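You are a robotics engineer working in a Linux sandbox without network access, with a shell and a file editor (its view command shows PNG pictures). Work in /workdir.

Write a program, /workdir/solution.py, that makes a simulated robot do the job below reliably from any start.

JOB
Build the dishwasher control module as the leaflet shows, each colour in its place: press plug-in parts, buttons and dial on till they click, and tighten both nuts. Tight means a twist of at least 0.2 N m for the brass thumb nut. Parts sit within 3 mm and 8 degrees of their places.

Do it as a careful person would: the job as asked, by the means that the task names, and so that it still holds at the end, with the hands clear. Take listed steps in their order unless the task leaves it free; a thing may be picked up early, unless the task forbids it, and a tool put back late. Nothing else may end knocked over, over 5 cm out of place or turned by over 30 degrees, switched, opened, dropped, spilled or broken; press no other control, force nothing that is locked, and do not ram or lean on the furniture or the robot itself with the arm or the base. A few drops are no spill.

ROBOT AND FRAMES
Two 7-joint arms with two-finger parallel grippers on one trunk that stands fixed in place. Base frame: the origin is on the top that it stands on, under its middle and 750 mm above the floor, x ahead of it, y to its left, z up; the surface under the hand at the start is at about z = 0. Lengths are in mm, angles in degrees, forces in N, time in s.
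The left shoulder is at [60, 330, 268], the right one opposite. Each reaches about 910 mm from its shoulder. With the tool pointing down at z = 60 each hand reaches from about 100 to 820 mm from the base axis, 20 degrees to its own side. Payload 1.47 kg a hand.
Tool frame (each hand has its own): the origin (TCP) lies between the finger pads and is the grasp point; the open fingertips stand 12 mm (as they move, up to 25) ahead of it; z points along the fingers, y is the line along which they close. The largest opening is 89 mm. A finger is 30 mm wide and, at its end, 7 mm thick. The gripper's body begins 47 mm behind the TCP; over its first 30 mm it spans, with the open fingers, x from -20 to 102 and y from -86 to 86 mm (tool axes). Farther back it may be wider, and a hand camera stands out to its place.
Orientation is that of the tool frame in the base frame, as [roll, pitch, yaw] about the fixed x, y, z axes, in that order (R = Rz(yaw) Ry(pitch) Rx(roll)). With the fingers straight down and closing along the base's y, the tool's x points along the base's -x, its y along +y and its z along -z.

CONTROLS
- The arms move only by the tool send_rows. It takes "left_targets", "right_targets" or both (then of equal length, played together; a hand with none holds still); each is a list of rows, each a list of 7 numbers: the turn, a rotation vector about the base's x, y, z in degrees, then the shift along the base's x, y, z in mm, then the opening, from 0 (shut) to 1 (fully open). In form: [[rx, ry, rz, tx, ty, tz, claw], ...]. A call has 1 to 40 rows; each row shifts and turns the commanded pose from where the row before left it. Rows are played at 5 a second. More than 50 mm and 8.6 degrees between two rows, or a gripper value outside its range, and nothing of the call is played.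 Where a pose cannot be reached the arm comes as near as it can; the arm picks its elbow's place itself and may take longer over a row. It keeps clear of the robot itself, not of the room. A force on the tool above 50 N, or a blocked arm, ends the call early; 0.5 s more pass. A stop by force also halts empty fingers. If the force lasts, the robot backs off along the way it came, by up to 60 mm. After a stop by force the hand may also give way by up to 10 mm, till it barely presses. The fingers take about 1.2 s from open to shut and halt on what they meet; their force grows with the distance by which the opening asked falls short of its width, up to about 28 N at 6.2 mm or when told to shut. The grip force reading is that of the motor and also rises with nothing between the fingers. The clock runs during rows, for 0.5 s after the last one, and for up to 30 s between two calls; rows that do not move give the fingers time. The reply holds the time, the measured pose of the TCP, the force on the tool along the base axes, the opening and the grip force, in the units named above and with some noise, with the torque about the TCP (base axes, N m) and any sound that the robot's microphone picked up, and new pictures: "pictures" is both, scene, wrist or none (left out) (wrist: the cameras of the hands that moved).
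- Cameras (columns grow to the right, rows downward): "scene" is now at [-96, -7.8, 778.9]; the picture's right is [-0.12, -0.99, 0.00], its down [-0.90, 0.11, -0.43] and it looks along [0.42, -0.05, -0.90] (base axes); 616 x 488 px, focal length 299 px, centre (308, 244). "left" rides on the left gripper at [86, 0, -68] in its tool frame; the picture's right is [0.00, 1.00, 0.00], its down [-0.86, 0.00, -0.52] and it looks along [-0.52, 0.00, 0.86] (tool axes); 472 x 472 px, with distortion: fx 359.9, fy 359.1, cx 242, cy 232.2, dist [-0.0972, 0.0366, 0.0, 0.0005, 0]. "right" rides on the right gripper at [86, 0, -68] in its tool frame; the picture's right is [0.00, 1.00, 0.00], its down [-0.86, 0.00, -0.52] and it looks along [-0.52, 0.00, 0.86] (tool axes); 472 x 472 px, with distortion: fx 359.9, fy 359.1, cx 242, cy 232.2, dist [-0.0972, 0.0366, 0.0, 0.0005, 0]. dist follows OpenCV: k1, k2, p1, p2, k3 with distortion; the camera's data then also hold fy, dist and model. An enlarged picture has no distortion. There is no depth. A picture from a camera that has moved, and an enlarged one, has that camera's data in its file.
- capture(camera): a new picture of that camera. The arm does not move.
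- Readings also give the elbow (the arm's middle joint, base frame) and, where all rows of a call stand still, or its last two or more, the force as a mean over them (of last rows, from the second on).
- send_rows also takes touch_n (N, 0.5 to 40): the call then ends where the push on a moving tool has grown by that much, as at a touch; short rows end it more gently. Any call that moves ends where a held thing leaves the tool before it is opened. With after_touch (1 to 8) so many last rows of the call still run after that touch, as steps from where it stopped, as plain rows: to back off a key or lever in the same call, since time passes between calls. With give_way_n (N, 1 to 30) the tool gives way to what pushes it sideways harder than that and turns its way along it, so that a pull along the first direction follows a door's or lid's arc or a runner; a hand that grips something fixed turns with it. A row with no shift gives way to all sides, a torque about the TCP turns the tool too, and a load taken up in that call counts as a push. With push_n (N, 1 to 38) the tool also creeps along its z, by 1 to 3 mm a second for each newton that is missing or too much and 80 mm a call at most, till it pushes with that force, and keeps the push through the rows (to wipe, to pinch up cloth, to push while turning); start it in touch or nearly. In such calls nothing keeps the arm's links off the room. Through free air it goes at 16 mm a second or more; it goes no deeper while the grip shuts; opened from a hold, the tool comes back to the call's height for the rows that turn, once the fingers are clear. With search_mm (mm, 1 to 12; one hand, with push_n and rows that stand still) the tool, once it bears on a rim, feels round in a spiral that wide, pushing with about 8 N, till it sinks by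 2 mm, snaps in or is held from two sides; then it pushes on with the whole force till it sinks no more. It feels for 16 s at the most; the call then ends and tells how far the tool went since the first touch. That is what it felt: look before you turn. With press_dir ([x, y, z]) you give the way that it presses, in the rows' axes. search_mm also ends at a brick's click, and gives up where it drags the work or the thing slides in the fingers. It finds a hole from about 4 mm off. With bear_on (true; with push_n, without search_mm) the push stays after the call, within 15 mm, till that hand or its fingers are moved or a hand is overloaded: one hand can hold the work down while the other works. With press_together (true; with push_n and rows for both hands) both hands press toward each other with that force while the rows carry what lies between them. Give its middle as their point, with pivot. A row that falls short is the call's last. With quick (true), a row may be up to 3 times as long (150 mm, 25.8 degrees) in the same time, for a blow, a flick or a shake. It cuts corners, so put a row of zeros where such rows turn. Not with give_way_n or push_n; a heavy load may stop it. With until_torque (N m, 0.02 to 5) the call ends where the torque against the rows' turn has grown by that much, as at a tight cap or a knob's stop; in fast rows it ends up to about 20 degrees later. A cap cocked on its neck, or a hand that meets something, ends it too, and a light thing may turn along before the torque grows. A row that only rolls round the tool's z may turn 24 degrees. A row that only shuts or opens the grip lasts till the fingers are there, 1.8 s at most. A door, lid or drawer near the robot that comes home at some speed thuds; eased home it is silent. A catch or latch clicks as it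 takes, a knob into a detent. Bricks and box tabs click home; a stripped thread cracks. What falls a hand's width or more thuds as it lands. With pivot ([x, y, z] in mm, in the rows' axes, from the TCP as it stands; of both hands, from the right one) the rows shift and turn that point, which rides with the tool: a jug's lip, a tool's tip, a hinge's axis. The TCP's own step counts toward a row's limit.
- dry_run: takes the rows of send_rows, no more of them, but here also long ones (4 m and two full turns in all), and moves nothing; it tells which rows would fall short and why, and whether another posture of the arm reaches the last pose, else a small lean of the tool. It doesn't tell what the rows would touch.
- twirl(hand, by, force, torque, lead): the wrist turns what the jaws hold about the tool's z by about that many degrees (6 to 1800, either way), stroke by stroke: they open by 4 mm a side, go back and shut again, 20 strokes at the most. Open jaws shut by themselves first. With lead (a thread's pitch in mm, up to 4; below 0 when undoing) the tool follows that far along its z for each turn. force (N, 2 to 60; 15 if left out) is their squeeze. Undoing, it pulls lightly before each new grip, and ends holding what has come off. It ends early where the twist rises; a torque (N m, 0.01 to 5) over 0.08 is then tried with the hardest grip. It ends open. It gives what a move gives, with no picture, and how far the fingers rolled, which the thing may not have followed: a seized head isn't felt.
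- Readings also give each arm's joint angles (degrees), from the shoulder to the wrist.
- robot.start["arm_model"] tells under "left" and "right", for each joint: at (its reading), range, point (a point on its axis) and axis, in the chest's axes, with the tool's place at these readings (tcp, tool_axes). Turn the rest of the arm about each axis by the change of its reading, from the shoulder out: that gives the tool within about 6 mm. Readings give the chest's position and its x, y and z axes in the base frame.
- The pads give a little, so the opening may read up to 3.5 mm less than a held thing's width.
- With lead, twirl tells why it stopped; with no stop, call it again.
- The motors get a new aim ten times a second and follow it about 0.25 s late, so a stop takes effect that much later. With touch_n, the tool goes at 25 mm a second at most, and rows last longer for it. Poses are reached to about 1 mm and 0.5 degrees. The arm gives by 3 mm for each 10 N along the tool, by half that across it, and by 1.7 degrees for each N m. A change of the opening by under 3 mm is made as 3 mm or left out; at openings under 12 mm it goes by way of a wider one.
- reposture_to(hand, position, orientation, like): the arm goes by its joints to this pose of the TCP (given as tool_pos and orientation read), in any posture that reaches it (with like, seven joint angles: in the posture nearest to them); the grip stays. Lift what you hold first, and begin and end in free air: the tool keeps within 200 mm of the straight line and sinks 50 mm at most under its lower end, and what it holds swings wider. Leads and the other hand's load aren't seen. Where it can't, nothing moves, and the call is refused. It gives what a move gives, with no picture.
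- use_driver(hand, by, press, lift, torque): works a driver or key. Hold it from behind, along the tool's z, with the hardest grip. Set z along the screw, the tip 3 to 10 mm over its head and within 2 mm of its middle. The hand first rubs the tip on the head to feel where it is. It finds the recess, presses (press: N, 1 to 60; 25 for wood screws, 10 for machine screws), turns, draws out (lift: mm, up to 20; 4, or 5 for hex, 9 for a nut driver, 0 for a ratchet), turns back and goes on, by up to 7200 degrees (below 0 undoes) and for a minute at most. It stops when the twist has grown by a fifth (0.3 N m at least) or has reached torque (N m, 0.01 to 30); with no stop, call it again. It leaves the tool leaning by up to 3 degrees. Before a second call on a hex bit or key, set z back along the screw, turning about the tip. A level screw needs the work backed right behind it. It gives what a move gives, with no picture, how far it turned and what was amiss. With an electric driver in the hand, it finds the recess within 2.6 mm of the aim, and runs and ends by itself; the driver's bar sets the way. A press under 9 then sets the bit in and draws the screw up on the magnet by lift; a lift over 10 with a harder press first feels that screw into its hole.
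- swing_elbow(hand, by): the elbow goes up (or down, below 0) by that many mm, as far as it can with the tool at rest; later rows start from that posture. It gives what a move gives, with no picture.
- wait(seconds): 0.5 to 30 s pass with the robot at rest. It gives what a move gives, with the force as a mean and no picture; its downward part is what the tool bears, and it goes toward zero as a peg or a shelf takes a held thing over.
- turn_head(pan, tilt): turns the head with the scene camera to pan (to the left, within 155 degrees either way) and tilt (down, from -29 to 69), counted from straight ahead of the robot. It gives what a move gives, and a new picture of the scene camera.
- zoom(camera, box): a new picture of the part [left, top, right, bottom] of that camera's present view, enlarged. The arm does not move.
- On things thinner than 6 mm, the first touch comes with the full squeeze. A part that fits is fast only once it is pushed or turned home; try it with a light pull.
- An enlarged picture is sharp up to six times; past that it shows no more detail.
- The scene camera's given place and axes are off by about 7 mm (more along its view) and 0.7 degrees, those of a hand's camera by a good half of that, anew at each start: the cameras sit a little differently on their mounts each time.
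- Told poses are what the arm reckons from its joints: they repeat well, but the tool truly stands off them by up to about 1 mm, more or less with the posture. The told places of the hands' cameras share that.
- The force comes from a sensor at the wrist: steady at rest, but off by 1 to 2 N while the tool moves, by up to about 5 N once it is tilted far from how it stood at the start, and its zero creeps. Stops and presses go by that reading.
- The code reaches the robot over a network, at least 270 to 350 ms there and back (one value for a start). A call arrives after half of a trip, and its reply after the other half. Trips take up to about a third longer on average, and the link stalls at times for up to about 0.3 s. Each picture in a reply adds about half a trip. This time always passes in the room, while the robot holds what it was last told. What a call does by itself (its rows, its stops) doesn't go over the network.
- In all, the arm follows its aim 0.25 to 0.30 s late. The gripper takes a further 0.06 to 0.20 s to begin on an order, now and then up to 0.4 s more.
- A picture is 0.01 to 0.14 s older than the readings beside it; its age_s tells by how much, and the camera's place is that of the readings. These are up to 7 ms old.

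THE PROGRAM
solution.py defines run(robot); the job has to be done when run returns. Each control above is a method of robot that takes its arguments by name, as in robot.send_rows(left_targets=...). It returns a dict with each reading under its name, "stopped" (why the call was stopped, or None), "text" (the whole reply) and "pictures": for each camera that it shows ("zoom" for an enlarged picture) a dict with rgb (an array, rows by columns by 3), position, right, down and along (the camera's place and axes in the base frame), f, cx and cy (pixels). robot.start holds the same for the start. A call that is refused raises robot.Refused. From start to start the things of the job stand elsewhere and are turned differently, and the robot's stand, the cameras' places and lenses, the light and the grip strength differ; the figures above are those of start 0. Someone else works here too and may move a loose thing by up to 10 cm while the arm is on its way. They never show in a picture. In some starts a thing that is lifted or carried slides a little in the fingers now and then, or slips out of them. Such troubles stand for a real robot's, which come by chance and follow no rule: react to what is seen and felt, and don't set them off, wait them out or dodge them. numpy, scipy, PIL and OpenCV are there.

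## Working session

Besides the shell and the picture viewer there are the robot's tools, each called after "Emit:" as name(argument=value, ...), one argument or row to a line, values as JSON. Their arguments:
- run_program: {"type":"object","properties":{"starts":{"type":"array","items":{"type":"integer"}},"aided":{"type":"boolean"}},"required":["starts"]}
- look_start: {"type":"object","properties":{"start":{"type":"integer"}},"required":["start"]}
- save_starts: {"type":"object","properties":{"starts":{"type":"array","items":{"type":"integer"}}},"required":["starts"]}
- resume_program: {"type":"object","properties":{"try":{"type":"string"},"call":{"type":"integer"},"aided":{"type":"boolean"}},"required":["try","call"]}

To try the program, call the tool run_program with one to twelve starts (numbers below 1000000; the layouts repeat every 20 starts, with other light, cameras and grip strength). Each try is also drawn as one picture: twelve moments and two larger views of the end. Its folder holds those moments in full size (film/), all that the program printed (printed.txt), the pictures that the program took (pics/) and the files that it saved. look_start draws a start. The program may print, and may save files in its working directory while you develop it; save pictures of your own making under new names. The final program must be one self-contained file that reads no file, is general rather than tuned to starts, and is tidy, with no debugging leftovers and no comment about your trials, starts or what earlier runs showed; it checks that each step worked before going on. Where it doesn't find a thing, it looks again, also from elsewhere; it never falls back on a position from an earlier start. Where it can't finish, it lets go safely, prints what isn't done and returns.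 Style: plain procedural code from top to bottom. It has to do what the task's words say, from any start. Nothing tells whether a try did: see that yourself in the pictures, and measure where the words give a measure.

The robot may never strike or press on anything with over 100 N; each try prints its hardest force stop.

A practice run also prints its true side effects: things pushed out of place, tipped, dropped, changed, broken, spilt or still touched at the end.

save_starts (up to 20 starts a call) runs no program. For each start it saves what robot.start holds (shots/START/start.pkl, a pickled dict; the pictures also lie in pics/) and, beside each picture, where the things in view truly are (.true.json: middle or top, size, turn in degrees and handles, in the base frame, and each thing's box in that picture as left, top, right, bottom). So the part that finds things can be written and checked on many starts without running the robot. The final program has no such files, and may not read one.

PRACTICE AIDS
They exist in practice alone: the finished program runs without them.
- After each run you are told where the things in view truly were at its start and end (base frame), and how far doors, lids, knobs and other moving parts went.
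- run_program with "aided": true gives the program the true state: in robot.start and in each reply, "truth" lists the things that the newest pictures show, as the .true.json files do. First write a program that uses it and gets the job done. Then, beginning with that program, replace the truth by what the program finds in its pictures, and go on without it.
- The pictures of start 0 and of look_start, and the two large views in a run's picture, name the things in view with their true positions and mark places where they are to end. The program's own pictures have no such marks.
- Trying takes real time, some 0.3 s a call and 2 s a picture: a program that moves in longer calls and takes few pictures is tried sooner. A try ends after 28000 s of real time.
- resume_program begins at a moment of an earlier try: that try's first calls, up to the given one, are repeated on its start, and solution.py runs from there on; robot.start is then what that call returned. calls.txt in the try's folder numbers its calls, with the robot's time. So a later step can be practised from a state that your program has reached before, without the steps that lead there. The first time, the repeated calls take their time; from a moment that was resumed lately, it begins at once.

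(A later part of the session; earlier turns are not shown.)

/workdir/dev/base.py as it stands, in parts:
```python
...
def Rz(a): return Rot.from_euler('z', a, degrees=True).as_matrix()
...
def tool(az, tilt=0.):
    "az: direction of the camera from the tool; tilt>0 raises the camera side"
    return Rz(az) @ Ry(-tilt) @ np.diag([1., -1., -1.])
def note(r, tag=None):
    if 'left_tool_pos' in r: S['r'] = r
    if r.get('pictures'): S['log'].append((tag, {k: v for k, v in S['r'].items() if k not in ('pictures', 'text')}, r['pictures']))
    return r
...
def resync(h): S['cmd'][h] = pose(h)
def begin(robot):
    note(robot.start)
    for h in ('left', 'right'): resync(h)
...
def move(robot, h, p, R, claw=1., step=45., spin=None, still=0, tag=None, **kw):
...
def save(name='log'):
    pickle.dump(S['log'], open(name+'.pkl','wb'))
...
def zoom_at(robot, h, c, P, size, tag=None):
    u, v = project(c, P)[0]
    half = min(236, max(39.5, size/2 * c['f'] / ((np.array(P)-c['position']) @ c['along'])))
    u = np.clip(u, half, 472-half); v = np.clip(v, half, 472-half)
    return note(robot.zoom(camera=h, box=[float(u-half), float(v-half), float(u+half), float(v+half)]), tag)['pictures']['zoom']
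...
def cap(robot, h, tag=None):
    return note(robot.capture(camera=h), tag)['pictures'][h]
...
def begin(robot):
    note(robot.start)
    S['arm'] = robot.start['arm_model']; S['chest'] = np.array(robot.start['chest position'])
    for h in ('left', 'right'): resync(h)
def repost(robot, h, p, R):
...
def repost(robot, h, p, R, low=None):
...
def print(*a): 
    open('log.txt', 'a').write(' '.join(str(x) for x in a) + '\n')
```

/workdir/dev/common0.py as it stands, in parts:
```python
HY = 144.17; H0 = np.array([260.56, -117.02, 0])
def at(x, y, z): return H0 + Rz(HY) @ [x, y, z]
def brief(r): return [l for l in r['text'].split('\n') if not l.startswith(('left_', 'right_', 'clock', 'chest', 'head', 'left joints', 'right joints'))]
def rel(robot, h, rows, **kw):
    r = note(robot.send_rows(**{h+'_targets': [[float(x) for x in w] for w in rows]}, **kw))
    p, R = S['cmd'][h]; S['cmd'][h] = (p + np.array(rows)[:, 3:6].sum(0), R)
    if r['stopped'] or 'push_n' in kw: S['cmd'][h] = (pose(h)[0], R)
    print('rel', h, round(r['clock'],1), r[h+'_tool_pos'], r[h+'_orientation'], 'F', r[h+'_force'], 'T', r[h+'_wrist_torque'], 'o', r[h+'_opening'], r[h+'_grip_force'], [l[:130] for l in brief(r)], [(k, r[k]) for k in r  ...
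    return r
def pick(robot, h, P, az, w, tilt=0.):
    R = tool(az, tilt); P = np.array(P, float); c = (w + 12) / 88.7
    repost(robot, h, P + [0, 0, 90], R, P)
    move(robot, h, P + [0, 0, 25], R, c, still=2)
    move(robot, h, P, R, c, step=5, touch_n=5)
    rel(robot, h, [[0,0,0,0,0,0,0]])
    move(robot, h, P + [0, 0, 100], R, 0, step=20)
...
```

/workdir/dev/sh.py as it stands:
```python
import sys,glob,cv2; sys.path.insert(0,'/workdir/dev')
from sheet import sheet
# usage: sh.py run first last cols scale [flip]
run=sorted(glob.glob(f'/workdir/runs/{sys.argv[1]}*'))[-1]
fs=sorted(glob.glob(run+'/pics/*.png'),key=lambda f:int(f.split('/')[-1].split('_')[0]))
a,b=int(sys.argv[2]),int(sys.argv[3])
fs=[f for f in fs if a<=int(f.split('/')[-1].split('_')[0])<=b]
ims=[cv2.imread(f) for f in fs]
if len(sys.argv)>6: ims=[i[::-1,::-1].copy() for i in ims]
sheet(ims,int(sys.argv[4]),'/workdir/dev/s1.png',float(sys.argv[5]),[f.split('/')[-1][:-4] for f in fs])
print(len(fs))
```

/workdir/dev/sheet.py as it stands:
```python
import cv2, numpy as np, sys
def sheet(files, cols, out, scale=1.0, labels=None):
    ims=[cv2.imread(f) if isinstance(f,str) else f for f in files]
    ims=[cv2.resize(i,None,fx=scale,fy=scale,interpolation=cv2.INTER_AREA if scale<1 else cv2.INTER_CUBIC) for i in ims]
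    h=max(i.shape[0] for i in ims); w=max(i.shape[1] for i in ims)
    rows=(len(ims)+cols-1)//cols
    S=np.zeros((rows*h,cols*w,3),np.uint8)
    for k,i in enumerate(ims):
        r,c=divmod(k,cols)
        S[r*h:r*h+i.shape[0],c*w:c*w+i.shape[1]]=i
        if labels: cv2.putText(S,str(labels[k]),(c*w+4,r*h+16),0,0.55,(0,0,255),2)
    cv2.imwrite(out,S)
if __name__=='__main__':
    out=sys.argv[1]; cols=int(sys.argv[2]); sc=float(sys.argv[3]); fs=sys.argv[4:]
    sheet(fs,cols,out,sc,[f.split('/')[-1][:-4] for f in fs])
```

View /workdir/dev/s1.png

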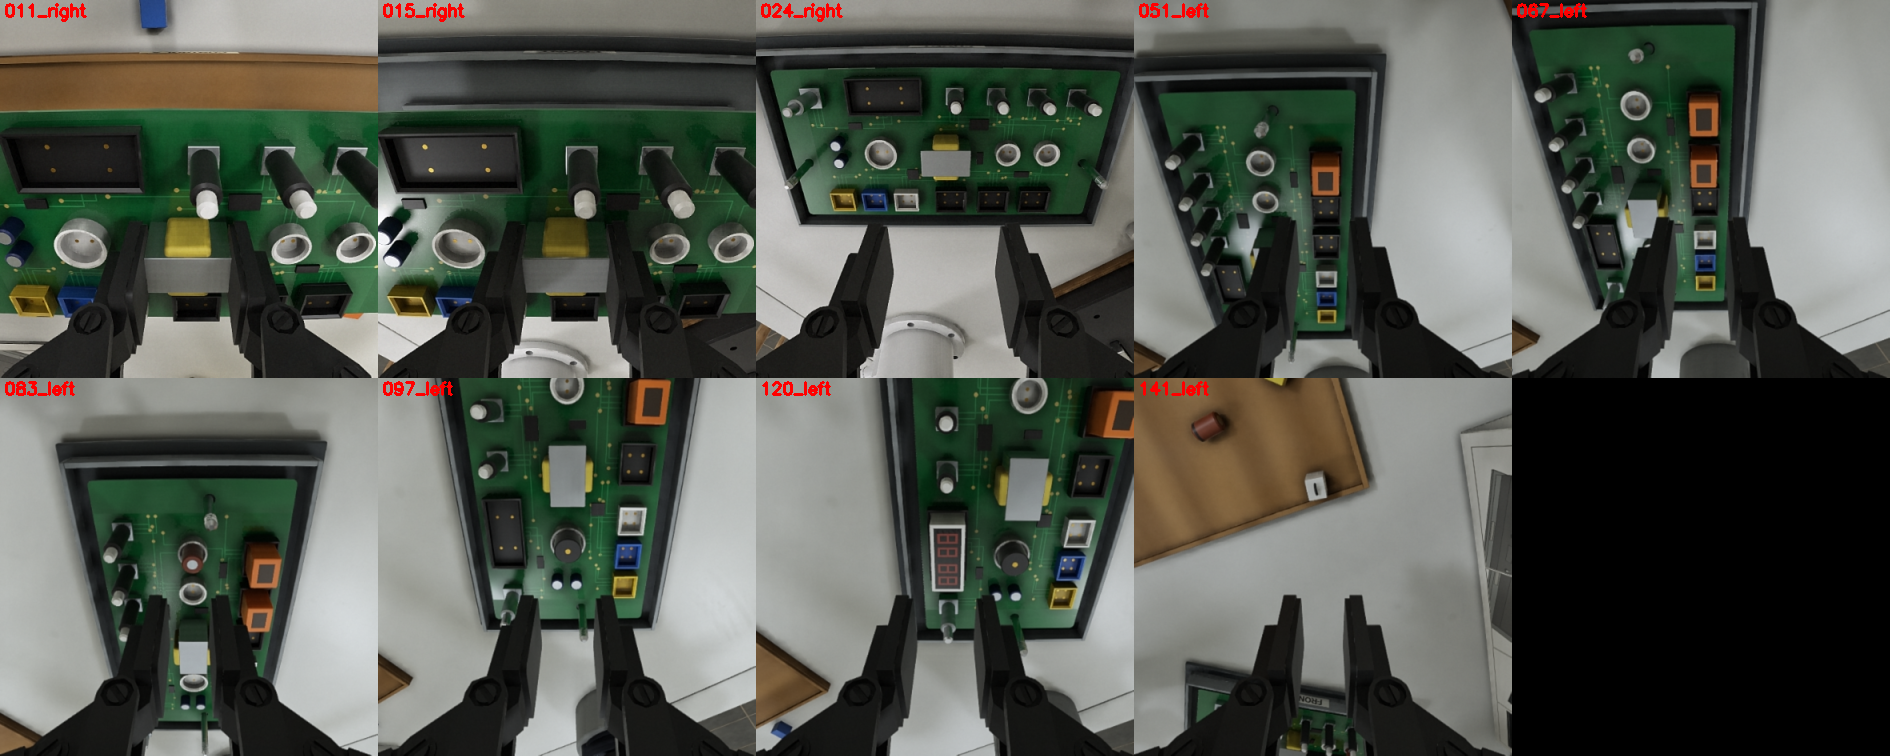

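```bash
cd /workdir; grep '^repost' runs/009_start0/log.txt | tail -3 | cut -c1-300; cat > dev/e8.py <<'E'
def stand(robot, h, C, top, L, T, w, spot, az2, lam=12., put=65.):
    u = Rz(top) @ [1, 0, 0]; E = np.array(C, float) - L/2*u - [0, 0, T/2]
    R = tool(top, -lam); tip = E + u*15*np.cos(np.radians(lam)) + [0, 0, 1+15*np.sin(np.radians(lam))]
    P = tip - 25.3*R[:, 2]; c = (w+12)/88.7
    repost(robot, h, P + [0, 0, 90], R, P)
    move(robot, h, P + [0, 0, 25], R, c, still=2)
    move(robot, h, P, R, c, step=5, touch_n=5)
    rel(robot, h, [[0,0,0,0,0,0,0]])
    move(robot, h, P + [0, 0, 100], R, 0, step=20, pictures='wrist')
    R2 = tool(az2, put); Q = np.array(spot) - R2 @ R.T @ (E - P)
    repost(robot, h, Q + [0, 0, 90], R2, Q)
    move(robot, h, Q + [0, 0, 5], R2, 0, step=20, still=1)
    rel(robot, h, [[0,0,0,0,0,-1,0]]*10, touch_n=2)
    rel(robot, h, [[0,0,0,0,0,0,c]]*2)
    rel(robot, h, [[0,0,0,0,0,25,c]]*3, pictures='wrist')
def run(robot):
    begin(robot); h = 'left'
    R = tool(HY+180); T = at(-38, 42, 44+25)
    repost(robot, h, T+[0,0,70], R, T)
    move(robot, h, T+[0,0,6], R, 0, still=3)
    rel(robot, h, [[0,0,0,0,0,-1,0]]*12, touch_n=3)
    rel(robot, h, [[0,0,0,0,0,0,0]]*10, push_n=15, give_way_n=1)
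    rel(robot, h, [[0,0,0,0,0,0,0]]*10, push_n=30, give_way_n=1)
    rel(robot, h, [[0,0,0,0,0,0,0]]*3)
    rel(robot, h, [[0,0,0,0,0,25,0]]*4)
    for tilt in (65, 72, 79):
        c = .25; R = tool(120, tilt)
        repost(robot, h, [380, 70, 110], R, [380,70,25]); 
        move(robot, h, [380, 70, 40], R, c, still=2)
        rel(robot, h, [[0,0,0,0,0,-1,c]]*25, touch_n=3)
        rel(robot, h, [[0,0,0,0,0,40,c]]*2)
    stand(robot, h, [344, 223, 14], 0, 18, 12, 12, [380, 70, 0], 120)
    stand(robot, h, [399, 239, 14], 49, 18, 12, 14, [400, 30, 0], 120)
    stand(robot, h, [421, 462, 8], -16, 22, 16, 20, [420, -10, 0], 120)
    repost(robot, h, [280, 620, 300], tool(50))
    h = 'right'
    F = np.array([276.13, -476.52, 8]) + Rz(-88.53) @ [0, 8, 29+25]
    pick(robot, h, F, -88.53, 12)
    cap(robot, h, 'fhand')
    R = tool(HY); H = at(0, 8, 24+29+25)
    move(robot, h, [300, -300, 170], tool(-88.53), 0)
    move(robot, h, H+[0,0,80], R, 0, spin=HY+88.53, still=3)
    cap(robot, h, 'fhand')
    move(robot, h, H+[0,0,42], R, 0, still=2)
    rel(robot, h, [[0,0,0,0,0,-2,0]]*25, touch_n=8)
    rel(robot, h, [[0,0,0,0,0,0,0]]*2)
    c = 24/88.7
    rel(robot, h, [[0,0,0,0,0,0,c]])
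    rel(robot, h, [[0,0,0,0,0,25,c]]*4, pictures='wrist')
    save()
E
cat dev/base.py dev/common0.py dev/e8.py > solution.py; tail -2 runs/009_start0/calls.txt
```

```text
repost left [397. 182. 131.] cost 0.0 want [ 24. -11.  -0. 146.  -0.  45. 114.] j [25.1, -11.0, -1.5, 146.0, -0.4, 45.0, 114.1] 194.8 None
repost left [ 210.03 -132.34  125.  ] cost 0.0 want [ 72.  11.   0. 122.  -0.  47.  36.] j [28.8, -8.5, 3.1, 141.6, 0.8, 47.1, 101.0] 203.5 stopped (left hand): the held thing left the tool; the commanded pose is now the measured one
repost left [280. 620. 300.] cost 0.0 want [-53. -22.  -0. 127.  -0.  75.  -3.] j [-51.9, -22.3, -0.8, 127.0, -0.3, 75.3, -2.4] 228.2 None
110 225.0 s send_rows
111 228.2 s reposture_to
```

Emit:
resume_program(
  try="009_start0",
  call=112,
)

```text
refused: call: 1 to 111 in that try
```

Emit:
resume_program(
  try="009_start0",
  call=111,
)

```text
start 0: the program ran to its end; ended at 375 s after 64 calls; force stops 0; side effects: none; picture: runs/010_start0/film.png
truly, at the start (base frame, mm): control housing middle [261.0, -117.0, 30.0], turned 144.0 degrees; green circuit board middle [251.0, 290.0, 30.0], turned -90.0 degrees; control fascia middle [276.0, -477.0, 29.0], turned -88.0 degrees; plug-in relay middle [421.0, 462.0, 8.0], turned 74.0 degrees; plug-in relay middle [349.0, 342.0, 19.0], turned -90.0 degrees; plug-in relay middle [349.0, 290.0, 19.0], turned -90.0 degrees; round board fuse middle [344.0, 224.0, 14.0], turned -179.0 degrees; round board fuse middle [349.0, 186.0, 17.0], turned -90.0 degrees; timer display middle [364.0, 474.0, 11.0], turned -47.0 degrees; board buzzer middle [397.0, 320.0, 17.0], turned -90.0 degrees; white coding plug middle [397.0, 182.0, 17.0], turned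 -90.0 degrees; blue coding plug middle [157.0, 270.0, 6.0], turned -89.0 degrees; yellow coding plug middle [399.0, 239.0, 14.0], turned 139.0 degrees; brass thumb nut middle [420.0, -376.0, 16.0], turned -88.0 degrees; brass thumb nut middle [377.0, -441.0, 16.0], turned -90.0 degrees; blue button cap middle [384.0, -600.0, 15.0], turned 21.0 degrees
truly, at the end (base frame, mm): control housing middle [261.0, -117.0, 30.0], turned 144.0 degrees; green circuit board middle [261.0, -116.0, 40.0], turned 144.0 degrees; control fascia middle [260.0, -117.0, 45.0], turned 144.0 degrees; plug-in relay middle [424.0, 27.0, 11.0], turned -160.0 degrees; round board fuse middle [369.0, 223.0, 17.0], turned -12.0 degrees; timer display middle [251.0, -57.0, 34.0], turned -36.0 degrees; white coding plug middle [443.0, 207.0, 6.0], turned -32.0 degrees; blue coding plug middle [157.0, 270.0, 6.0], turned -89.0 degrees; yellow coding plug middle [401.0, 33.0, 9.0], turned -150.0 degrees; brass thumb nut middle [420.0, -376.0, 16.0], turned -88.0 degrees; brass thumb nut middle [377.0, -441.0, 16.0], turned -90.0 degrees; blue button cap middle [384.0, -600.0, 15.0], turned 21.0 degrees; white button cap middle [362.0, -305.0, 7.0], turned 177.0 degrees; red button cap middle [400.0, -528.0, 15.0], turned 141.0 degrees; green button cap middle [413.0, -305.0, 7.0], turned 32.0 degrees; cycle dial middle [423.0, -572.0, 17.0], turned -88.0 degrees
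```

```bash
cd /workdir; cat runs/010_start0/log.txt | sed -e 's/ stop None j \[[^]]*\]//' -e 's/\[\] \[\]//' | cut -c1-330; python3 dev/sh.py 010 1 300 5 0.8
```

```text
repost left [ 266.78 -173.32  139.  ] cost 0.0 want [ 68.  19.   0. 107.  -0.  54.  32.] j [66.2, 19.6, 1.7, 106.6, -0.6, 54.0, 32.3] 233.2 None
move left [ 266.78 -173.32   75.  ] err [ 0.12 -0.48  0.  ] [0.06 0.08 0.13] F [-0.2, 0.6, -0.1] o 0.0 22.1
rel left 237.6 [267.1, -173.7, 69.9] [-180.0, 0.1, -35.7] F [-0.1, 0.7, 0.5] T [-0.1, -0.03, -0.01] o 0.0 21.6 ["stopped in row 9 (left hand): the force on the tool changed by as much as was asked; the commanded pose now lies on the row's line"] []
rel left 240.4 [267.1, -174.1, 69.6] [179.7, -0.2, -35.7] F [0.3, 1.0, 14.0] T [-0.05, -0.06, 0.0] o 0.0 22.1 
rel left 243.3 [266.9, -174.0, 68.6] [179.8, -0.3, -35.8] F [-0.3, 0.8, 29.0] T [-0.04, -0.01, 0.0] o 0.0 21.6 ['heard: snap'] [('heard', 'snap')]
rel left 244.7 [266.9, -174.0, 68.6] [179.8, -0.3, -35.8] F [-0.4, 0.9, 28.8] T [-0.04, -0.03, 0.0] o 0.0 21.5 
rel left 246.4 [262.8, -163.5, 146.9] [-179.4, 1.2, -35.8] F [-0.2, 0.6, -0.3] T [-0.07, -0.04, -0.01] o 0.0 22.6 
repost left [380.  70. 110.] cost 2.0 want [ 79.  66. -53.  71.  14. 120. 140.] j [78.7, 65.3, -52.1, 71.8, 13.1, 119.8, 141.3] 249.6 None
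move left [380  70  40] err [-0.3  0.3 -0.4] [ 0.07  0.09 -0.21] F [-0.2, 0.5, -0.1] o 21.9 0.0
rel left 255.7 [380.4, 69.6, 24.2] [180.0, -65.1, 119.8] F [-0.3, 0.1, 1.6] T [-0.01, -0.02, 0.0] o 21.9 0.0 ["stopped in row 18 (left hand): the force on the tool changed by as much as was asked; the commanded pose now lies on the row's lin"] []
rel left 256.9 [379.5, 70.4, 104.3] [-179.8, -65.0, 119.6] F [-0.7, 0.4, -0.6] T [0.04, -0.01, -0.05] o 21.9 0.2 
repost left [380.  70. 110.] cost 1.7 want [ 63.  62. -26.  63.  -3. 127. 154.] j [62.7, 62.4, -26.1, 62.9, -2.3, 126.8, 153.9] 258.5 None
move left [380  70  40] err [0.  0.5 0.1] [ 0.13 -0.03  0.11] F [-0.3, 0.2, -0.4] o 21.9 0.0
rel left 264.0 [380.2, 69.9, 27.2] [179.8, -72.0, 120.3] F [-0.5, 0.0, 0.2] T [-0.03, -0.01, -0.05] o 21.9 0.1 ["stopped in row 15 (left hand): the force on the tool changed by as much as was asked; the commanded pose now lies on the row's lin"] []
rel left 265.3 [379.9, 70.2, 107.4] [179.6, -72.1, 120.5] F [-0.3, 0.2, -0.7] T [0.06, 0.03, -0.04] o 21.9 0.1 
repost left [380.  70. 110.] cost 1.0 want [ 63.  71. -29.  53.  -3. 135. 150.] j [62.8, 70.7, -29.5, 53.4, -2.3, 135.1, 149.8] 266.6 None
move left [380  70  40] err [0.  0.  0.2] [-0. -0. -0.] F [-0.3, 0.2, -0.3] o 21.9 0.1
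rel left 269.9 [380.1, 69.4, 38.3] [-179.9, -78.9, 120.0] F [-0.3, 0.3, -0.2] T [0.01, 0.01, -0.03] o 21.9 0.0 ["stopped in row 4 (left hand): the force on the tool changed by as much as was asked; the commanded pose now lies on the row's line"] []
rel left 271.2 [379.9, 69.5, 119.3] [-179.9, -78.9, 120.0] F [0.0, 0.1, 0.5] T [-0.05, -0.02, 0.01] o 21.9 0.0 
repost left [354.93 223.   126.87] cost 0.1 want [ 18. -13.  -0. 147.   4.  58.  15.] j [19.6, -12.4, -2.0, 146.4, 3.8, 57.7, 15.4] 275.0 None
move left [354.93 223.    61.87] err [-0.33  0.1  -0.17] [ 0.1   0.2  -0.02] F [-0.3, 0.6, 0.0] o 24.8 0.0
move left [354.93 223.    36.87] err [0.47 0.2  0.13] [ 0.1   0.2  -0.02] F [-0.4, 0.5, 0.0] o 24.8 0.1
rel left 280.2 [355.3, 223.2, 37.1] [-179.9, 12.2, 0.0] F [-0.3, 0.4, 0.0] T [-0.06, -0.05, 0.01] o 12.1 27.6 
move left [354.93 223.   136.87] err [ -0.03   0.4  -30.17] [ 0.  0. -0.] stop stopped in row 4 (left hand): the held thing left the tool; the commanded pose is now the measured one j [19.2, -10.0, -1.6, 147.9, 4.1, 53.7, 15.0] F [-0.1, 0.6, -0.2] o 0.0 22.6
     ['stopped in row 4 (left hand): the held thing left the tool; the commanded pose is now the measured one']
repost left [391.82  49.53 115.91] cost 1.7 want [ 64.  61. -29.  61.   1. 124. 154.] j [63.4, 61.2, -28.4, 60.5, 1.0, 124.2, 153.8] 285.8 None
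move left [391.82  49.53  30.91] err [-0.32 -0.03 -0.01] [-0.  0.  0.] F [-0.1, 0.3, -0.2] o 0.0 22.1
rel left 290.4 [391.8, 49.1, 24.1] [-180.0, -65.0, 120.0] F [-0.1, 0.3, 0.6] T [-0.02, -0.01, 0.0] o 0.0 22.6 ["stopped in row 9 (left hand): the force on the tool changed by as much as was asked; the commanded pose now lies on the row's line"] []
rel left 292.1 [391.7, 48.9, 24.5] [-180.0, -65.0, 120.0] F [-0.9, -0.2, 1.6] T [-0.02, 0.01, 0.02] o 24.0 0.1 
rel left 293.6 [391.9, 48.8, 99.3] [-180.0, -64.9, 120.0] F [0.2, 0.2, -0.2] T [0.01, 0.03, 0.02] o 24.0 0.0 
repost left [406.17 247.25 126.87] cost 0.0 want [  8.  -8.  -0. 143.  13.  52.  49.] j [9.6, -8.1, -1.4, 142.9, 12.4, 52.6, 49.1] 296.8 None
move left [406.17 247.25  61.87] err [-0.07  0.15 -0.07] [ 0.01 -0.14  0.02] F [-0.2, 0.5, -0.2] o 26.9 0.0
move left [406.17 247.25  36.87] err [ 0.43 -0.55  1.23] [-0.05 -0.21  0.04] F [-0.9, 0.6, 3.4] o 26.9 0.1
rel left 302.3 [406.8, 246.9, 38.0] [180.0, 12.0, 49.1] F [0.5, -0.2, 2.1] T [-0.11, -0.02, 0.01] o 13.9 27.7 
move left [406.17 247.25 136.87] err [ 0.13 -0.55  0.33] [-0.  -0.   0.1] F [0.1, 0.8, -0.2] o 13.9 28.0
refused left [411.82   9.53 115.91] [ 65.38  82.68 -65.28  31.62  30.35 139.65 141.29] it found no way there; nothing moved
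move left [411.82   9.53  30.91] err [-0.92  6.67  2.09] [-2.06  0.04 -1.73] F [0.0, 0.4, -0.3] o 13.9 28.0
     ['left hand out of reach, approached as far as the arm can: row 14 (row 14: the arm is stretched; short by 7.0 mm and 3.0 degrees)']
rel left 311.0 [411.2, 16.0, 27.2] [-177.4, -63.0, 115.9] F [0.0, 0.1, 0.6] T [-0.04, -0.01, 0.01] o 13.9 27.7 ["stopped in row 8 (left hand): the force on the tool changed by as much as was asked; the commanded pose now lies on the row's line"] []
rel left 312.7 [411.2, 16.0, 27.2] [-177.4, -63.0, 115.9] F [-0.1, 0.1, 0.2] T [-0.05, -0.02, -0.02] o 26.0 0.0 
rel left 314.2 [410.8, 16.4, 101.8] [-177.4, -63.0, 115.9] F [0.1, 0.1, -0.1] T [0.0, 0.0, -0.01] o 26.0 0.1 
repost left [429.59 459.54 118.87] cost 0.0 want [-16.   2.  -0. 133.  -8.  56. -27.] j [-11.5, 1.5, -4.7, 133.0, -7.4, 55.7, -27.7] 319.2 None
move left [429.59 459.54  53.87] err [0.01 0.16 0.13] [-0.09  0.03  0.02] F [0.0, 0.6, 0.1] o 32.0 0.1
move left [429.59 459.54  28.87] err [ 0.11 -0.04 -0.17] [-0.19  0.05  0.04] F [0.0, 0.6, 0.1] o 32.0 0.1
rel left 324.5 [429.9, 459.5, 28.9] [179.9, 12.0, -16.0] F [-0.1, 0.5, 0.3] T [-0.08, -0.02, 0.0] o 20.1 27.6 
move left [429.59 459.54 128.87] err [-0.09 -0.34 -0.07] [-0.19  0.05 -0.06] F [0.0, 0.4, 0.0] o 20.1 27.7
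refused left [431.82 -30.47 115.91] [ 69.64  80.29 -61.49  34.41  27.08 133.1  141.89] it found no way there; nothing moved
move left [431.82 -30.47  30.91] err [-0.62 45.27  9.09] [ -6.93   5.34 -10.51] F [-0.2, 0.3, -0.4] o 20.1 27.8
     ['left hand out of reach, approached as far as the arm can: row 23 (row 23: the arm is stretched; short by 6.0 mm and 2.0 degrees)']
rel left 335.3 [431.3, 15.5, 30.2] [-164.4, -60.0, 95.6] F [-0.1, 0.0, 0.1] T [-0.04, -0.02, -0.02] o 20.1 28.0 
rel left 337.1 [431.4, 15.4, 30.4] [-164.4, -59.9, 95.6] F [0.0, 0.0, 0.1] T [-0.02, -0.01, 0.0] o 32.0 0.0 
rel left 338.6 [430.7, 15.3, 105.3] [-164.2, -60.0, 95.4] F [-0.8, 0.7, -0.7] T [0.01, -0.03, -0.06] o 32.0 0.0 
repost left [280. 620. 300.] cost 0.0 want [-53. -22.  -0. 127.  -0.  75.  -3.] j [-51.8, -22.4, -0.8, 127.1, -0.3, 75.3, -2.6] 342.8 None
repost right [ 284.13 -476.31  152.  ] cost 0.0 want [-33. -37.   0. 162.  -0.  55.  55.] j [-33.1, -36.4, 0.2, 162.1, 0.0, 54.3, 55.3] 345.8 None
move right [ 284.13 -476.31   87.  ] err [0.07 0.21 0.1 ] [-0.1  -0.    0.23] F [-0.9, -0.6, 0.0] o 24.5 0.1
move right [ 284.13 -476.31   62.  ] err [-0.13  0.11 -0.1 ] [-0.1   0.1   0.23] F [-0.7, -0.7, -0.2] o 24.5 0.1
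rel right 351.2 [284.0, -476.2, 62.0] [180.0, -0.1, -88.3] F [-1.0, -0.5, -0.1] T [0.1, -0.24, 0.03] o 12.1 27.8 
move right [ 284.13 -476.31  162.  ] err [ 0.17  0.01 -0.5 ] [-0.    0.    0.23] F [-0.7, -0.9, -1.7] o 12.1 27.9
move right [ 300 -300  170] err [0.2 0.3 0.3] [-0.1  -0.    0.13] F [-0.6, -0.1, -1.4] o 12.1 27.7
move right [ 255.88 -123.51  158.  ] err [-0.28  0.71 -0.6 ] [-0.06 -0.08  0.13] F [-0.7, -1.0, -1.8] o 12.1 27.8
move right [ 255.88 -123.51  120.  ] err [-0.68 -0.29  0.  ] [-0.06 -0.08  0.03] F [-0.6, -1.1, -2.1] o 12.1 27.6
rel right 370.3 [255.4, -123.8, 78.3] [180.0, -0.1, 144.2] F [-0.1, -1.1, -2.2] T [0.11, -0.05, 0.02] o 12.1 27.6 ["stopped in row 24 (right hand): the force on the tool changed by as much as was asked; the commanded pose now lies on the row's li"] []
rel right 371.5 [255.6, -123.5, 78.6] [180.0, -0.1, 144.2] F [-0.2, -0.9, -2.1] T [0.14, -0.03, 0.01] o 12.1 27.9 
rel right 372.8 [255.7, -123.5, 78.7] [180.0, -0.1, 144.2] F [-0.4, -0.8, -0.2] T [0.13, -0.06, 0.01] o 24.5 0.1 
rel right 374.5 [255.0, -123.3, 177.9] [179.9, -0.1, 144.2] F [-0.7, -0.9, -0.3] T [0.14, -0.11, 0.0] o 24.5 0.1 
9
```

View /workdir/dev/s1.png

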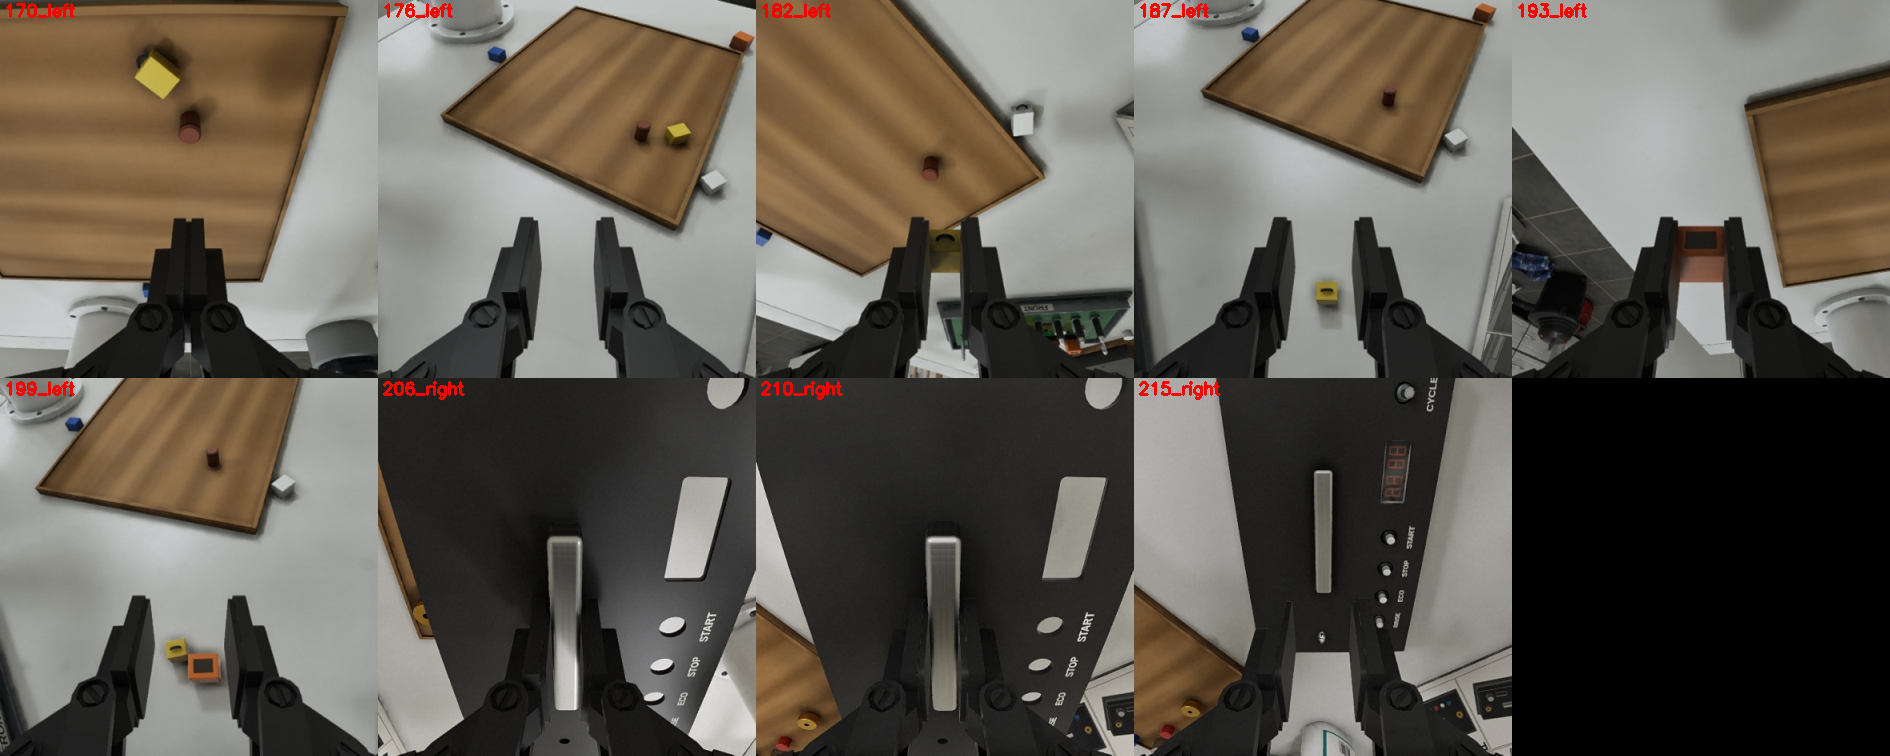

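```bash
cd /workdir; tail -1 runs/010_start0/calls.txt; cat > dev/e9.py <<'E'
def show(r, h): print('  ', round(r['clock'],1), r[h+'_tool_pos'], r[h+'_orientation'], r[h+'_force'], r[h+'_wrist_torque'], r[h+'_opening'], r[h+'_joint angles'], brief(r), [(k, r[k]) for k in r if not k.startswith(('left', 'right', 'clock', 'chest', 'head','text','pictures','truth'))])
def run(robot):
    begin(robot); h = 'right'
    for P, x, mode in (([420, -376], -108, 0), ([377, -441], 108, 1)):
        pick(robot, h, P + [8+3+25.], 0, 26)
        R = tool(40); T = at(x, 10, 59+3+25)
        repost(robot, h, T + [0, 0, 50], R, T)
        move(robot, h, T + [0, 0, 6], R, 0, still=2)
        c = cap(robot, h); zoom_at(robot, h, c, T - [0,0,18], 50)
        rel(robot, h, [[0,0,0,0,0,-1,0]]*18, touch_n=4)
        rel(robot, h, [[0,0,0,0,0,0,0]]*5, push_n=5, give_way_n=1)
        for k in range(5):
            r = note(robot.twirl(hand=h, by=360 if k < 2 and mode == 0 else 1080, force=20, torque=.3, lead=1 if mode == 0 else 2)); show(r, h)
            if k == 0: c = cap(robot, h); zoom_at(robot, h, c, T - [0,0,25], 50)
            if 'twist' in r['text'] and k > 0 or r['stopped']: break
        c = cap(robot, h); zoom_at(robot, h, c, T - [0,0,25], 50)
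        resync(h); o = r[h+'_opening']/88.7
        rel(robot, h, [[0,0,0,0,0,25,o]]*3)
    for P, x, w in (([384, -600, 8], -90, 18), ([362, -305, 0], -62, 18), ([423, -572, 8], 92, 28)):
        pick(robot, h, np.array(P) + [0,0,3+25.], 0, w)
        R = tool(HY-180); T = at(x, -42, 58+3+25)
        repost(robot, h, T + [0, 0, 50], R, T)
        move(robot, h, T + [0, 0, 6], R, 0, still=2)
        c = cap(robot, h); zoom_at(robot, h, c, T - [0,0,18], 50)
        rel(robot, h, [[0,0,0,0,0,-1,0]]*22, touch_n=3)
        for f in (8, 15, 22, 30, 1):
            rel(robot, h, [[0,0,0,0,0,0,0]]*6, push_n=f, give_way_n=1)
        o = (w+8)/88.7
        rel(robot, h, [[0,0,0,0,0,0,o]])
        rel(robot, h, [[0,0,0,0,0,25,o]]*3, pictures='wrist')
    save()
E
cat dev/base.py dev/common0.py dev/e9.py > solution.py
```

```text
173 374.5 s send_rows
```

Emit:
resume_program(
  try="010_start0",
  call=173,
)

```text
start 0: the program ran to its end; ended at 855 s after 90 calls; force stops 0; side effects: spray tipped; spray was pushed out of place; scrap saucer was pushed out of place; picture: runs/011_start0/film.png
truly, at the start (base frame, mm): control housing middle [261.0, -117.0, 30.0], turned 144.0 degrees; green circuit board middle [251.0, 290.0, 30.0], turned -90.0 degrees; control fascia middle [276.0, -477.0, 29.0], turned -88.0 degrees; plug-in relay middle [421.0, 462.0, 8.0], turned 74.0 degrees; plug-in relay middle [349.0, 342.0, 19.0], turned -90.0 degrees; plug-in relay middle [349.0, 290.0, 19.0], turned -90.0 degrees; round board fuse middle [344.0, 224.0, 14.0], turned -179.0 degrees; round board fuse middle [349.0, 186.0, 17.0], turned -90.0 degrees; timer display middle [364.0, 474.0, 11.0], turned -47.0 degrees; board buzzer middle [397.0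, 320.0, 17.0], turned -90.0 degrees; white coding plug middle [397.0, 182.0, 17.0], turned -90.0 degrees; blue coding plug middle [157.0, 270.0, 6.0], turned -89.0 degrees; yellow coding plug middle [399.0, 239.0, 14.0], turned 139.0 degrees; brass thumb nut middle [420.0, -376.0, 16.0], turned -88.0 degrees; brass thumb nut middle [377.0, -441.0, 16.0], turned -90.0 degrees; blue button cap middle [384.0, -600.0, 15.0], turned 21.0 degrees
truly, at the end (base frame, mm): control housing middle [260.0, -118.0, 30.0], turned 144.0 degrees; green circuit board middle [260.0, -118.0, 40.0], turned 144.0 degrees; control fascia middle [260.0, -117.0, 45.0], turned 144.0 degrees; plug-in relay middle [424.0, 27.0, 11.0], turned -161.0 degrees; plug-in relay middle [294.0, -194.0, 34.0], turned 144.0 degrees; plug-in relay middle [266.0, -175.0, 33.0], turned 144.0 degrees; round board fuse middle [383.0, 64.0, 9.0], turned -49.0 degrees; timer display middle [250.0, -60.0, 34.0], turned -36.0 degrees; white coding plug middle [443.0, 207.0, 6.0], turned -32.0 degrees; blue coding plug middle [157.0, 270.0, 6.0], turned -89.0 degrees; yellow coding plug middle [401.0, 32.0, 9.0], turned -150.0 degrees; brass thumb nut middle [167.0, -63.0, 57.0], turned -91.0 degrees; green button cap middle [413.0, -305.0, 7.0], turned 32.0 degrees; cycle dial middle [210.0, -30.0, 60.0], turned -124.0 degrees; relay parts board middle [305.0, 290.0, 6.0], turned -90.0 degrees; control module leaflet middle [634.0, -18.0, 133.0], turned -91.0 degrees
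```

```bash
cd /workdir; cat runs/011_start0/log.txt | sed -e 's/ stop None j \[[^]]*\]//' -e 's/\[\] \[\]//' | cut -c1-520; python3 dev/sh.py 011 1 400 6 0.66
```

```text
repost right [ 420. -376.  126.] cost 0.0 want [ -7. -11.  -0. 147.  -0.  44.  -7.] j [-6.1, -11.3, -1.3, 147.2, -0.2, 44.2, -7.3] 377.6 None
move right [ 420. -376.   61.] err [ 0.  -0.5 -0.2] [0.1 0.2 0.1] F [-0.8, -0.8, -0.5] o 38.4 0.2
move right [ 420. -376.   36.] err [ 0.1 -0.4  0.1] [0.1 0.2 0.1] F [-0.6, -0.9, -0.1] o 38.4 0.2
rel right 382.6 [420.2, -376.5, 36.2] [-179.9, 0.2, 0.1] F [-0.7, -1.0, 0.2] T [0.15, -0.12, 0.01] o 26.0 28.6 
move right [ 420. -376.  136.] err [ 0.3 -0.4  0.8] [0.1 0.2 0.1] F [-0.9, -0.7, -0.8] o 26.0 27.8
repost right [ 342.27 -188.35  137.  ] cost 0.0 want [ 27. -23.  -0. 155.  -0.  47. -13.] j [25.9, -22.6, 0.9, 155.2, 0.2, 47.6, -13.7] 386.3 None
move right [ 342.27 -188.35   93.  ] err [0.13 0.05 0.2 ] [-0.21  0.09  0.2 ] F [-0.4, -0.7, -0.5] o 26.0 27.9
rel right 391.6 [342.6, -188.5, 84.0] [179.9, 0.3, 40.2] F [-1.5, -1.3, 0.5] T [0.12, -0.09, 0.0] o 26.0 27.7 ["stopped in row 11 (right hand): the force on the tool changed by as much as was asked; the commanded pose now lies on the row's li"] []
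rel right 393.7 [342.6, -188.6, 84.0] [179.9, 0.1, 40.2] F [1.1, 1.1, 1.4] T [0.15, -0.09, 0.0] o 26.0 27.8 
   413.3 [342.5, -188.7, 82.8] [179.9, -0.1, -140.1] [-0.5, -0.9, -0.6] [0.14, -0.07, 0.01] 38.8 [-14.6, -18.8, 44.2, 158.2, 21.8, 37.7, 150.6] ['fingers rolled: 360.0', 'strokes: 3'] [('stopped', None), ('fingers rolled', 360.0), ('strokes', 3)]
   442.2 [342.6, -188.6, 82.5] [-179.9, 0.3, -140.0] [-0.5, -0.9, 0.2] [0.13, -0.08, 0.0] 38.8 [-14.8, -19.0, 44.7, 158.5, 22.2, 37.1, 150.4] ['fingers rolled: 360.0', 'strokes: 3'] [('stopped', None), ('fingers rolled', 360.0), ('strokes', 3)]
   504.4 [342.1, -188.6, 79.2] [-179.3, -0.2, -170.7] [-0.2, -1.2, -0.4] [0.17, -0.03, 0.01] 38.8 [-26.6, -22.7, 57.8, 157.5, 30.0, 39.5, 175.6] ['fingers rolled: 930.0', 'strokes: 6'] [('stopped', None), ('fingers rolled', 930.0), ('strokes', 6)]
   560.8 [341.8, -188.7, 77.1] [179.4, 0.0, -4.1] [-0.9, -1.0, -0.4] [0.16, -0.14, 0.01] 38.8 [3.2, -14.2, 25.3, 159.0, 9.8, 34.6, 23.9] ['fingers rolled: 543.0', 'strokes: 6', 'stopped: the twist at the wrist rose to the torque asked for'] [('stopped', 'the twist at the wrist rose to the torque asked for'), ('fingers rolled', 543.0), ('strokes', 6)]
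rel right 563.3 [341.3, -188.7, 152.1] [179.5, -0.1, -4.1] F [-0.8, -1.2, -0.3] T [0.16, -0.11, -0.01] o 38.8 0.0 
repost right [ 377. -441.  126.] cost 0.0 want [-19. -17.  -0. 153.  -0.  44. -19.] j [-17.5, -16.6, -2.0, 152.2, -0.4, 44.6, -19.1] 565.2 None
move right [ 377. -441.   61.] err [ 0.  -0.4  0.4] [ 0.2  0.2 -0.1] F [-0.6, -1.1, -0.4] o 38.8 0.0
move right [ 377. -441.   36.] err [ 0.5 -0.7  0.3] [ 0.2  0.2 -0.1] F [-0.9, -0.8, -0.2] o 38.8 0.1
rel right 570.4 [377.3, -441.6, 36.3] [-179.8, 0.2, -0.1] F [-0.6, -0.6, 0.0] T [0.12, -0.11, 0.0] o 26.0 27.4 
move right [ 377. -441.  136.] err [ 0.1 -0.2  0.6] [0.1 0.  0. ] F [-0.8, -1.2, -0.7] o 26.0 28.2
repost right [167.14 -61.91 137.  ] cost 0.0 want [ 68. -29.  -0. 160.  -0.  49.  28.] j [66.5, -29.2, 1.8, 160.0, 1.1, 49.3, 27.3] 575.0 None
move right [167.14 -61.91  93.  ] err [ 0.26 -0.49 -0.1 ] [-0.08 -0.06 -0.  ] F [-0.9, -1.0, -0.4] o 26.0 27.6
rel right 580.3 [166.9, -62.9, 84.1] [179.9, 0.1, 40.0] F [-0.5, -0.7, -3.0] T [0.2, -0.1, 0.02] o 26.0 27.4 ["stopped in row 10 (right hand): the force on the tool changed by as much as was asked; the commanded pose now lies on the row's li"] []
rel right 582.2 [167.0, -63.1, 84.1] [179.8, 0.2, 40.0] F [-1.4, -0.8, 3.6] T [0.18, -0.07, 0.01] o 26.0 28.1 
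   646.4 [166.8, -62.5, 81.0] [179.5, 0.1, -130.8] [-0.5, -1.1, -0.1] [0.16, -0.08, 0.0] 38.8 [16.5, -32.9, 57.8, 162.0, 41.3, 44.9, 168.6] ['fingers rolled: 1070.0', 'strokes: 7'] [('stopped', None), ('fingers rolled', 1070.0), ('strokes', 7)]
   709.1 [166.4, -63.5, 77.9] [180.0, 0.4, -131.3] [-0.9, -1.5, 0.0] [0.22, -0.14, 0.0] 38.8 [14.5, -34.5, 60.9, 162.1, 44.0, 45.2, 167.8] ['fingers rolled: 900.0', 'strokes: 6'] [('stopped', None), ('fingers rolled', 900.0), ('strokes', 6)]
   756.2 [167.2, -62.8, 76.2] [-180.0, 0.1, 15.4] [-0.9, -1.2, -0.2] [0.18, -0.14, 0.0] 38.8 [38.7, -21.8, 33.3, 163.9, 20.3, 36.3, 38.1] ['fingers rolled: 253.0', 'strokes: 5', 'stopped: the twist at the wrist rose to the torque asked for'] [('stopped', 'the twist at the wrist rose to the torque asked for'), ('fingers rolled', 253.0), ('strokes', 5)]
rel right 758.6 [166.4, -63.0, 151.8] [-179.8, 0.0, 15.4] F [-1.0, -1.3, 0.5] T [0.18, -0.15, 0.0] o 38.8 0.1 
repost right [ 384. -600.  126.] cost 0.0 want [-40.  -1.  -0. 136.  -0.  45. -40.] j [-36.2, -0.5, -3.7, 135.7, -0.1, 44.9, -40.0] 761.4 None
move right [ 384. -600.   61.] err [ 0.1 -0.2 -0.2] [-0.1  0.1  0. ] F [-0.6, -1.3, -0.1] o 29.6 0.1
move right [ 384. -600.   36.] err [ 0.4 -0.3  0.5] [-0.1  0.1  0. ] F [-0.8, -1.2, -0.2] o 29.6 0.0
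rel right 766.6 [384.4, -600.3, 36.4] [179.9, 0.1, 0.0] F [-0.6, -1.4, -0.1] T [0.18, -0.13, 0.01] o 18.0 28.1 
move right [ 384. -600.  136.] err [-0.5  0.1 -0.1] [-0.1  0.1  0. ] F [-0.8, -0.8, -0.3] o 18.0 27.5
repost right [ 358.11 -135.65  136.  ] cost 0.0 want [ 33. -14.  -0. 148.  -0.  46.  69.] j [31.7, -14.1, 1.3, 148.1, 0.7, 46.0, 68.1] 771.6 None
move right [ 358.11 -135.65   92.  ] err [-0.11 -0.45  0.4 ] [0.14 0.02 0.23] F [-0.3, -1.0, 0.0] o 18.0 28.1
rel right 777.8 [358.4, -135.9, 79.8] [-179.9, 0.1, -35.6] F [-0.8, -0.8, 0.4] T [0.11, -0.12, 0.0] o 18.0 28.1 ["stopped in row 15 (right hand): the force on the tool changed by as much as was asked; the commanded pose now lies on the row's li"] []
rel right 779.9 [358.2, -135.8, 78.5] [-179.8, 0.1, -35.6] F [-2.5, -2.0, 8.4] T [0.11, -0.02, 0.0] o 18.0 28.1 ['heard: snap'] [('heard', 'snap')]
rel right 782.0 [358.1, -135.8, 78.5] [-179.6, 0.0, -35.8] F [-0.9, -0.1, 12.5] T [0.17, -0.04, -0.01] o 18.0 28.1 
rel right 784.0 [358.1, -135.8, 78.1] [-179.3, -0.2, -35.9] F [-1.1, -1.7, 22.0] T [0.15, -0.05, 0.0] o 18.0 28.3 
rel right 786.1 [358.2, -135.8, 75.3] [-179.6, -0.3, -35.9] F [-2.9, -2.3, 31.2] T [0.13, -0.01, -0.01] o 17.7 28.1 
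rel right 788.1 [357.0, -136.8, 75.4] [-179.5, -0.4, -35.9] F [1.1, 0.4, 1.3] T [0.24, -0.14, -0.01] o 17.7 28.4 
rel right 789.6 [357.1, -137.6, 75.0] [-179.5, -0.4, -35.9] F [-0.5, -0.4, 2.1] T [0.18, -0.11, -0.02] o 26.4 0.0 
rel right 791.4 [356.4, -137.9, 149.8] [-179.4, -0.4, -35.9] F [-0.9, -1.3, -0.2] T [0.19, -0.14, 0.02] o 26.4 0.1 
repost right [ 362. -305.  118.] cost 0.0 want [  5. -23.  -0. 159.  -0.  44.   5.] j [4.5, -23.1, 0.1, 159.2, 0.3, 43.9, 4.2] 794.0 None
move right [ 362. -305.   53.] err [-0.4  0.3  0.2] [0.1 0.  0.2] F [-1.2, -1.1, -0.3] o 30.4 0.1
move right [ 362. -305.   28.] err [ 0.3 -0.1  0.5] [0.1 0.  0.2] F [-0.8, -1.2, -0.3] o 30.4 0.1
rel right 798.9 [362.3, -305.1, 28.7] [-179.9, 0.0, 0.2] F [-0.6, -1.1, -0.2] T [0.17, -0.1, 0.0] o 18.0 27.9 
move right [ 362. -305.  128.] err [-0.4  0.1  0. ] [0.1 0.  0.2] F [-0.9, -1.4, -0.3] o 18.0 27.6
repost right [ 335.41 -119.26  136.  ] cost 0.0 want [ 37. -16.  -0. 150.  -0.  46.  73.] j [35.9, -15.8, 1.4, 149.5, 0.8, 46.4, 72.4] 803.2 None
move right [ 335.41 -119.26   92.  ] err [-0.21 -0.34  0.4 ] [0.04 0.22 0.13] F [-1.1, -1.4, -0.3] o 18.0 27.9
rel right 808.9 [335.9, -119.6, 84.2] [179.8, 0.2, -35.7] F [-1.3, -1.8, 0.6] T [0.18, -0.08, 0.01] o 18.0 27.3 ["stopped in row 11 (right hand): the force on the tool changed by as much as was asked; the commanded pose now lies on the row's li"] []
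rel right 811.0 [335.6, -119.3, 80.1] [-179.9, 0.1, -35.8] F [-2.3, -2.2, 8.8] T [0.16, -0.05, 0.0] o 18.0 27.7 
rel right 813.0 [335.5, -119.7, 79.0] [-179.5, -0.1, -35.7] F [-0.9, -1.0, 13.2] T [0.18, -0.08, 0.01] o 18.0 27.7 ['heard: snap'] [('heard', 'snap')]
rel right 815.1 [335.4, -119.7, 78.9] [-179.2, -0.2, -35.8] F [0.3, -2.0, 20.5] T [0.15, -0.11, 0.02] o 18.0 27.9 
rel right 817.3 [335.5, -119.7, 75.2] [-179.3, -0.2, -35.7] F [-1.1, -1.2, 28.0] T [0.21, -0.07, 0.0] o 18.0 28.5 
rel right 819.4 [334.5, -120.7, 75.3] [-179.4, -0.2, -35.7] F [1.5, 0.4, 1.6] T [0.21, -0.13, 0.0] o 18.0 28.4 
rel right 821.0 [333.8, -120.8, 74.9] [-179.4, -0.2, -35.7] F [0.1, -0.7, 2.9] T [0.18, -0.03, 0.0] o 26.0 0.1 
rel right 822.4 [333.6, -121.5, 149.5] [-179.4, -0.2, -35.7] F [-0.5, -1.3, -0.3] T [0.18, -0.1, 0.0] o 26.0 0.1 
repost right [ 423. -572.  126.] cost 0.0 want [-34.   2.   0. 133.  -0.  45. -34.] j [-24.1, 2.2, -9.6, 132.6, 0.5, 45.4, -33.9] 825.8 None
move right [ 423. -572.   61.] err [0.6 0.1 0. ] [ 0.   0.1 -0.2] F [-0.7, -1.3, -0.1] o 40.0 0.0
move right [ 423. -572.   36.] err [ 0.   0.2 -0.1] [ 0.   0.1 -0.2] F [-0.8, -1.2, 0.0] o 40.0 0.1
rel right 831.0 [423.0, -571.9, 36.1] [180.0, 0.1, -0.2] F [-0.7, -1.4, -0.1] T [0.2, -0.11, -0.01] o 28.1 28.3 
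move right [ 423. -572.  136.] err [-0.4 -0.2  0.3] [ 0.1  0.1 -0.2] F [-0.9, -1.7, -0.5] o 28.1 28.1
repost right [210.56 -29.11 136.  ] cost 0.0 want [ 63. -18.  -0. 152.  -0.  46.  99.] j [60.6, -18.0, 2.7, 151.6, 1.4, 46.5, 97.9] 836.5 None
move right [210.56 -29.11  92.  ] err [-0.06 -0.39  0.6 ] [-0.1   0.2   0.13] F [-0.7, -1.3, -0.3] o 28.1 28.2
rel right 841.3 [210.5, -29.3, 87.6] [179.8, 0.1, -35.7] F [-0.9, -1.6, 0.1] T [0.17, -0.1, 0.0] o 28.1 27.9 ["stopped in row 8 (right hand): the force on the tool changed by as much as was asked; the commanded pose now lies on the row's lin"] []
rel right 843.4 [209.7, -30.9, 81.8] [179.8, 0.1, -35.7] F [-0.7, -1.0, -0.3] T [0.15, -0.12, 0.01] o 28.1 27.8 
rel right 845.4 [210.4, -29.5, 78.3] [-179.8, 0.1, -35.7] F [-1.8, -0.8, 13.4] T [0.15, -0.06, -0.01] o 28.1 27.6 ['heard: snap'] [('heard', 'snap')]
rel right 847.5 [210.3, -29.4, 78.0] [-179.6, 0.3, -35.8] F [0.6, -2.3, 22.5] T [0.13, -0.11, -0.01] o 28.1 27.7 
rel right 849.6 [210.3, -29.3, 74.9] [-179.8, 0.1, -35.8] F [-0.5, -0.5, 26.4] T [0.09, -0.04, 0.0] o 28.1 28.0 
rel right 851.6 [209.8, -30.8, 74.9] [-179.9, 0.0, -35.8] F [2.0, 0.0, 1.4] T [0.21, -0.11, 0.02] o 28.1 28.2 
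rel right 853.0 [209.7, -31.5, 74.3] [-179.9, 0.0, -35.8] F [-0.5, -0.3, 1.4] T [0.16, -0.09, 0.0] o 36.0 0.1 
rel right 854.5 [209.0, -32.0, 148.8] [-179.8, 0.0, -35.8] F [-0.5, -1.2, -0.2] T [0.17, -0.09, 0.01] o 36.0 0.0 
22
```

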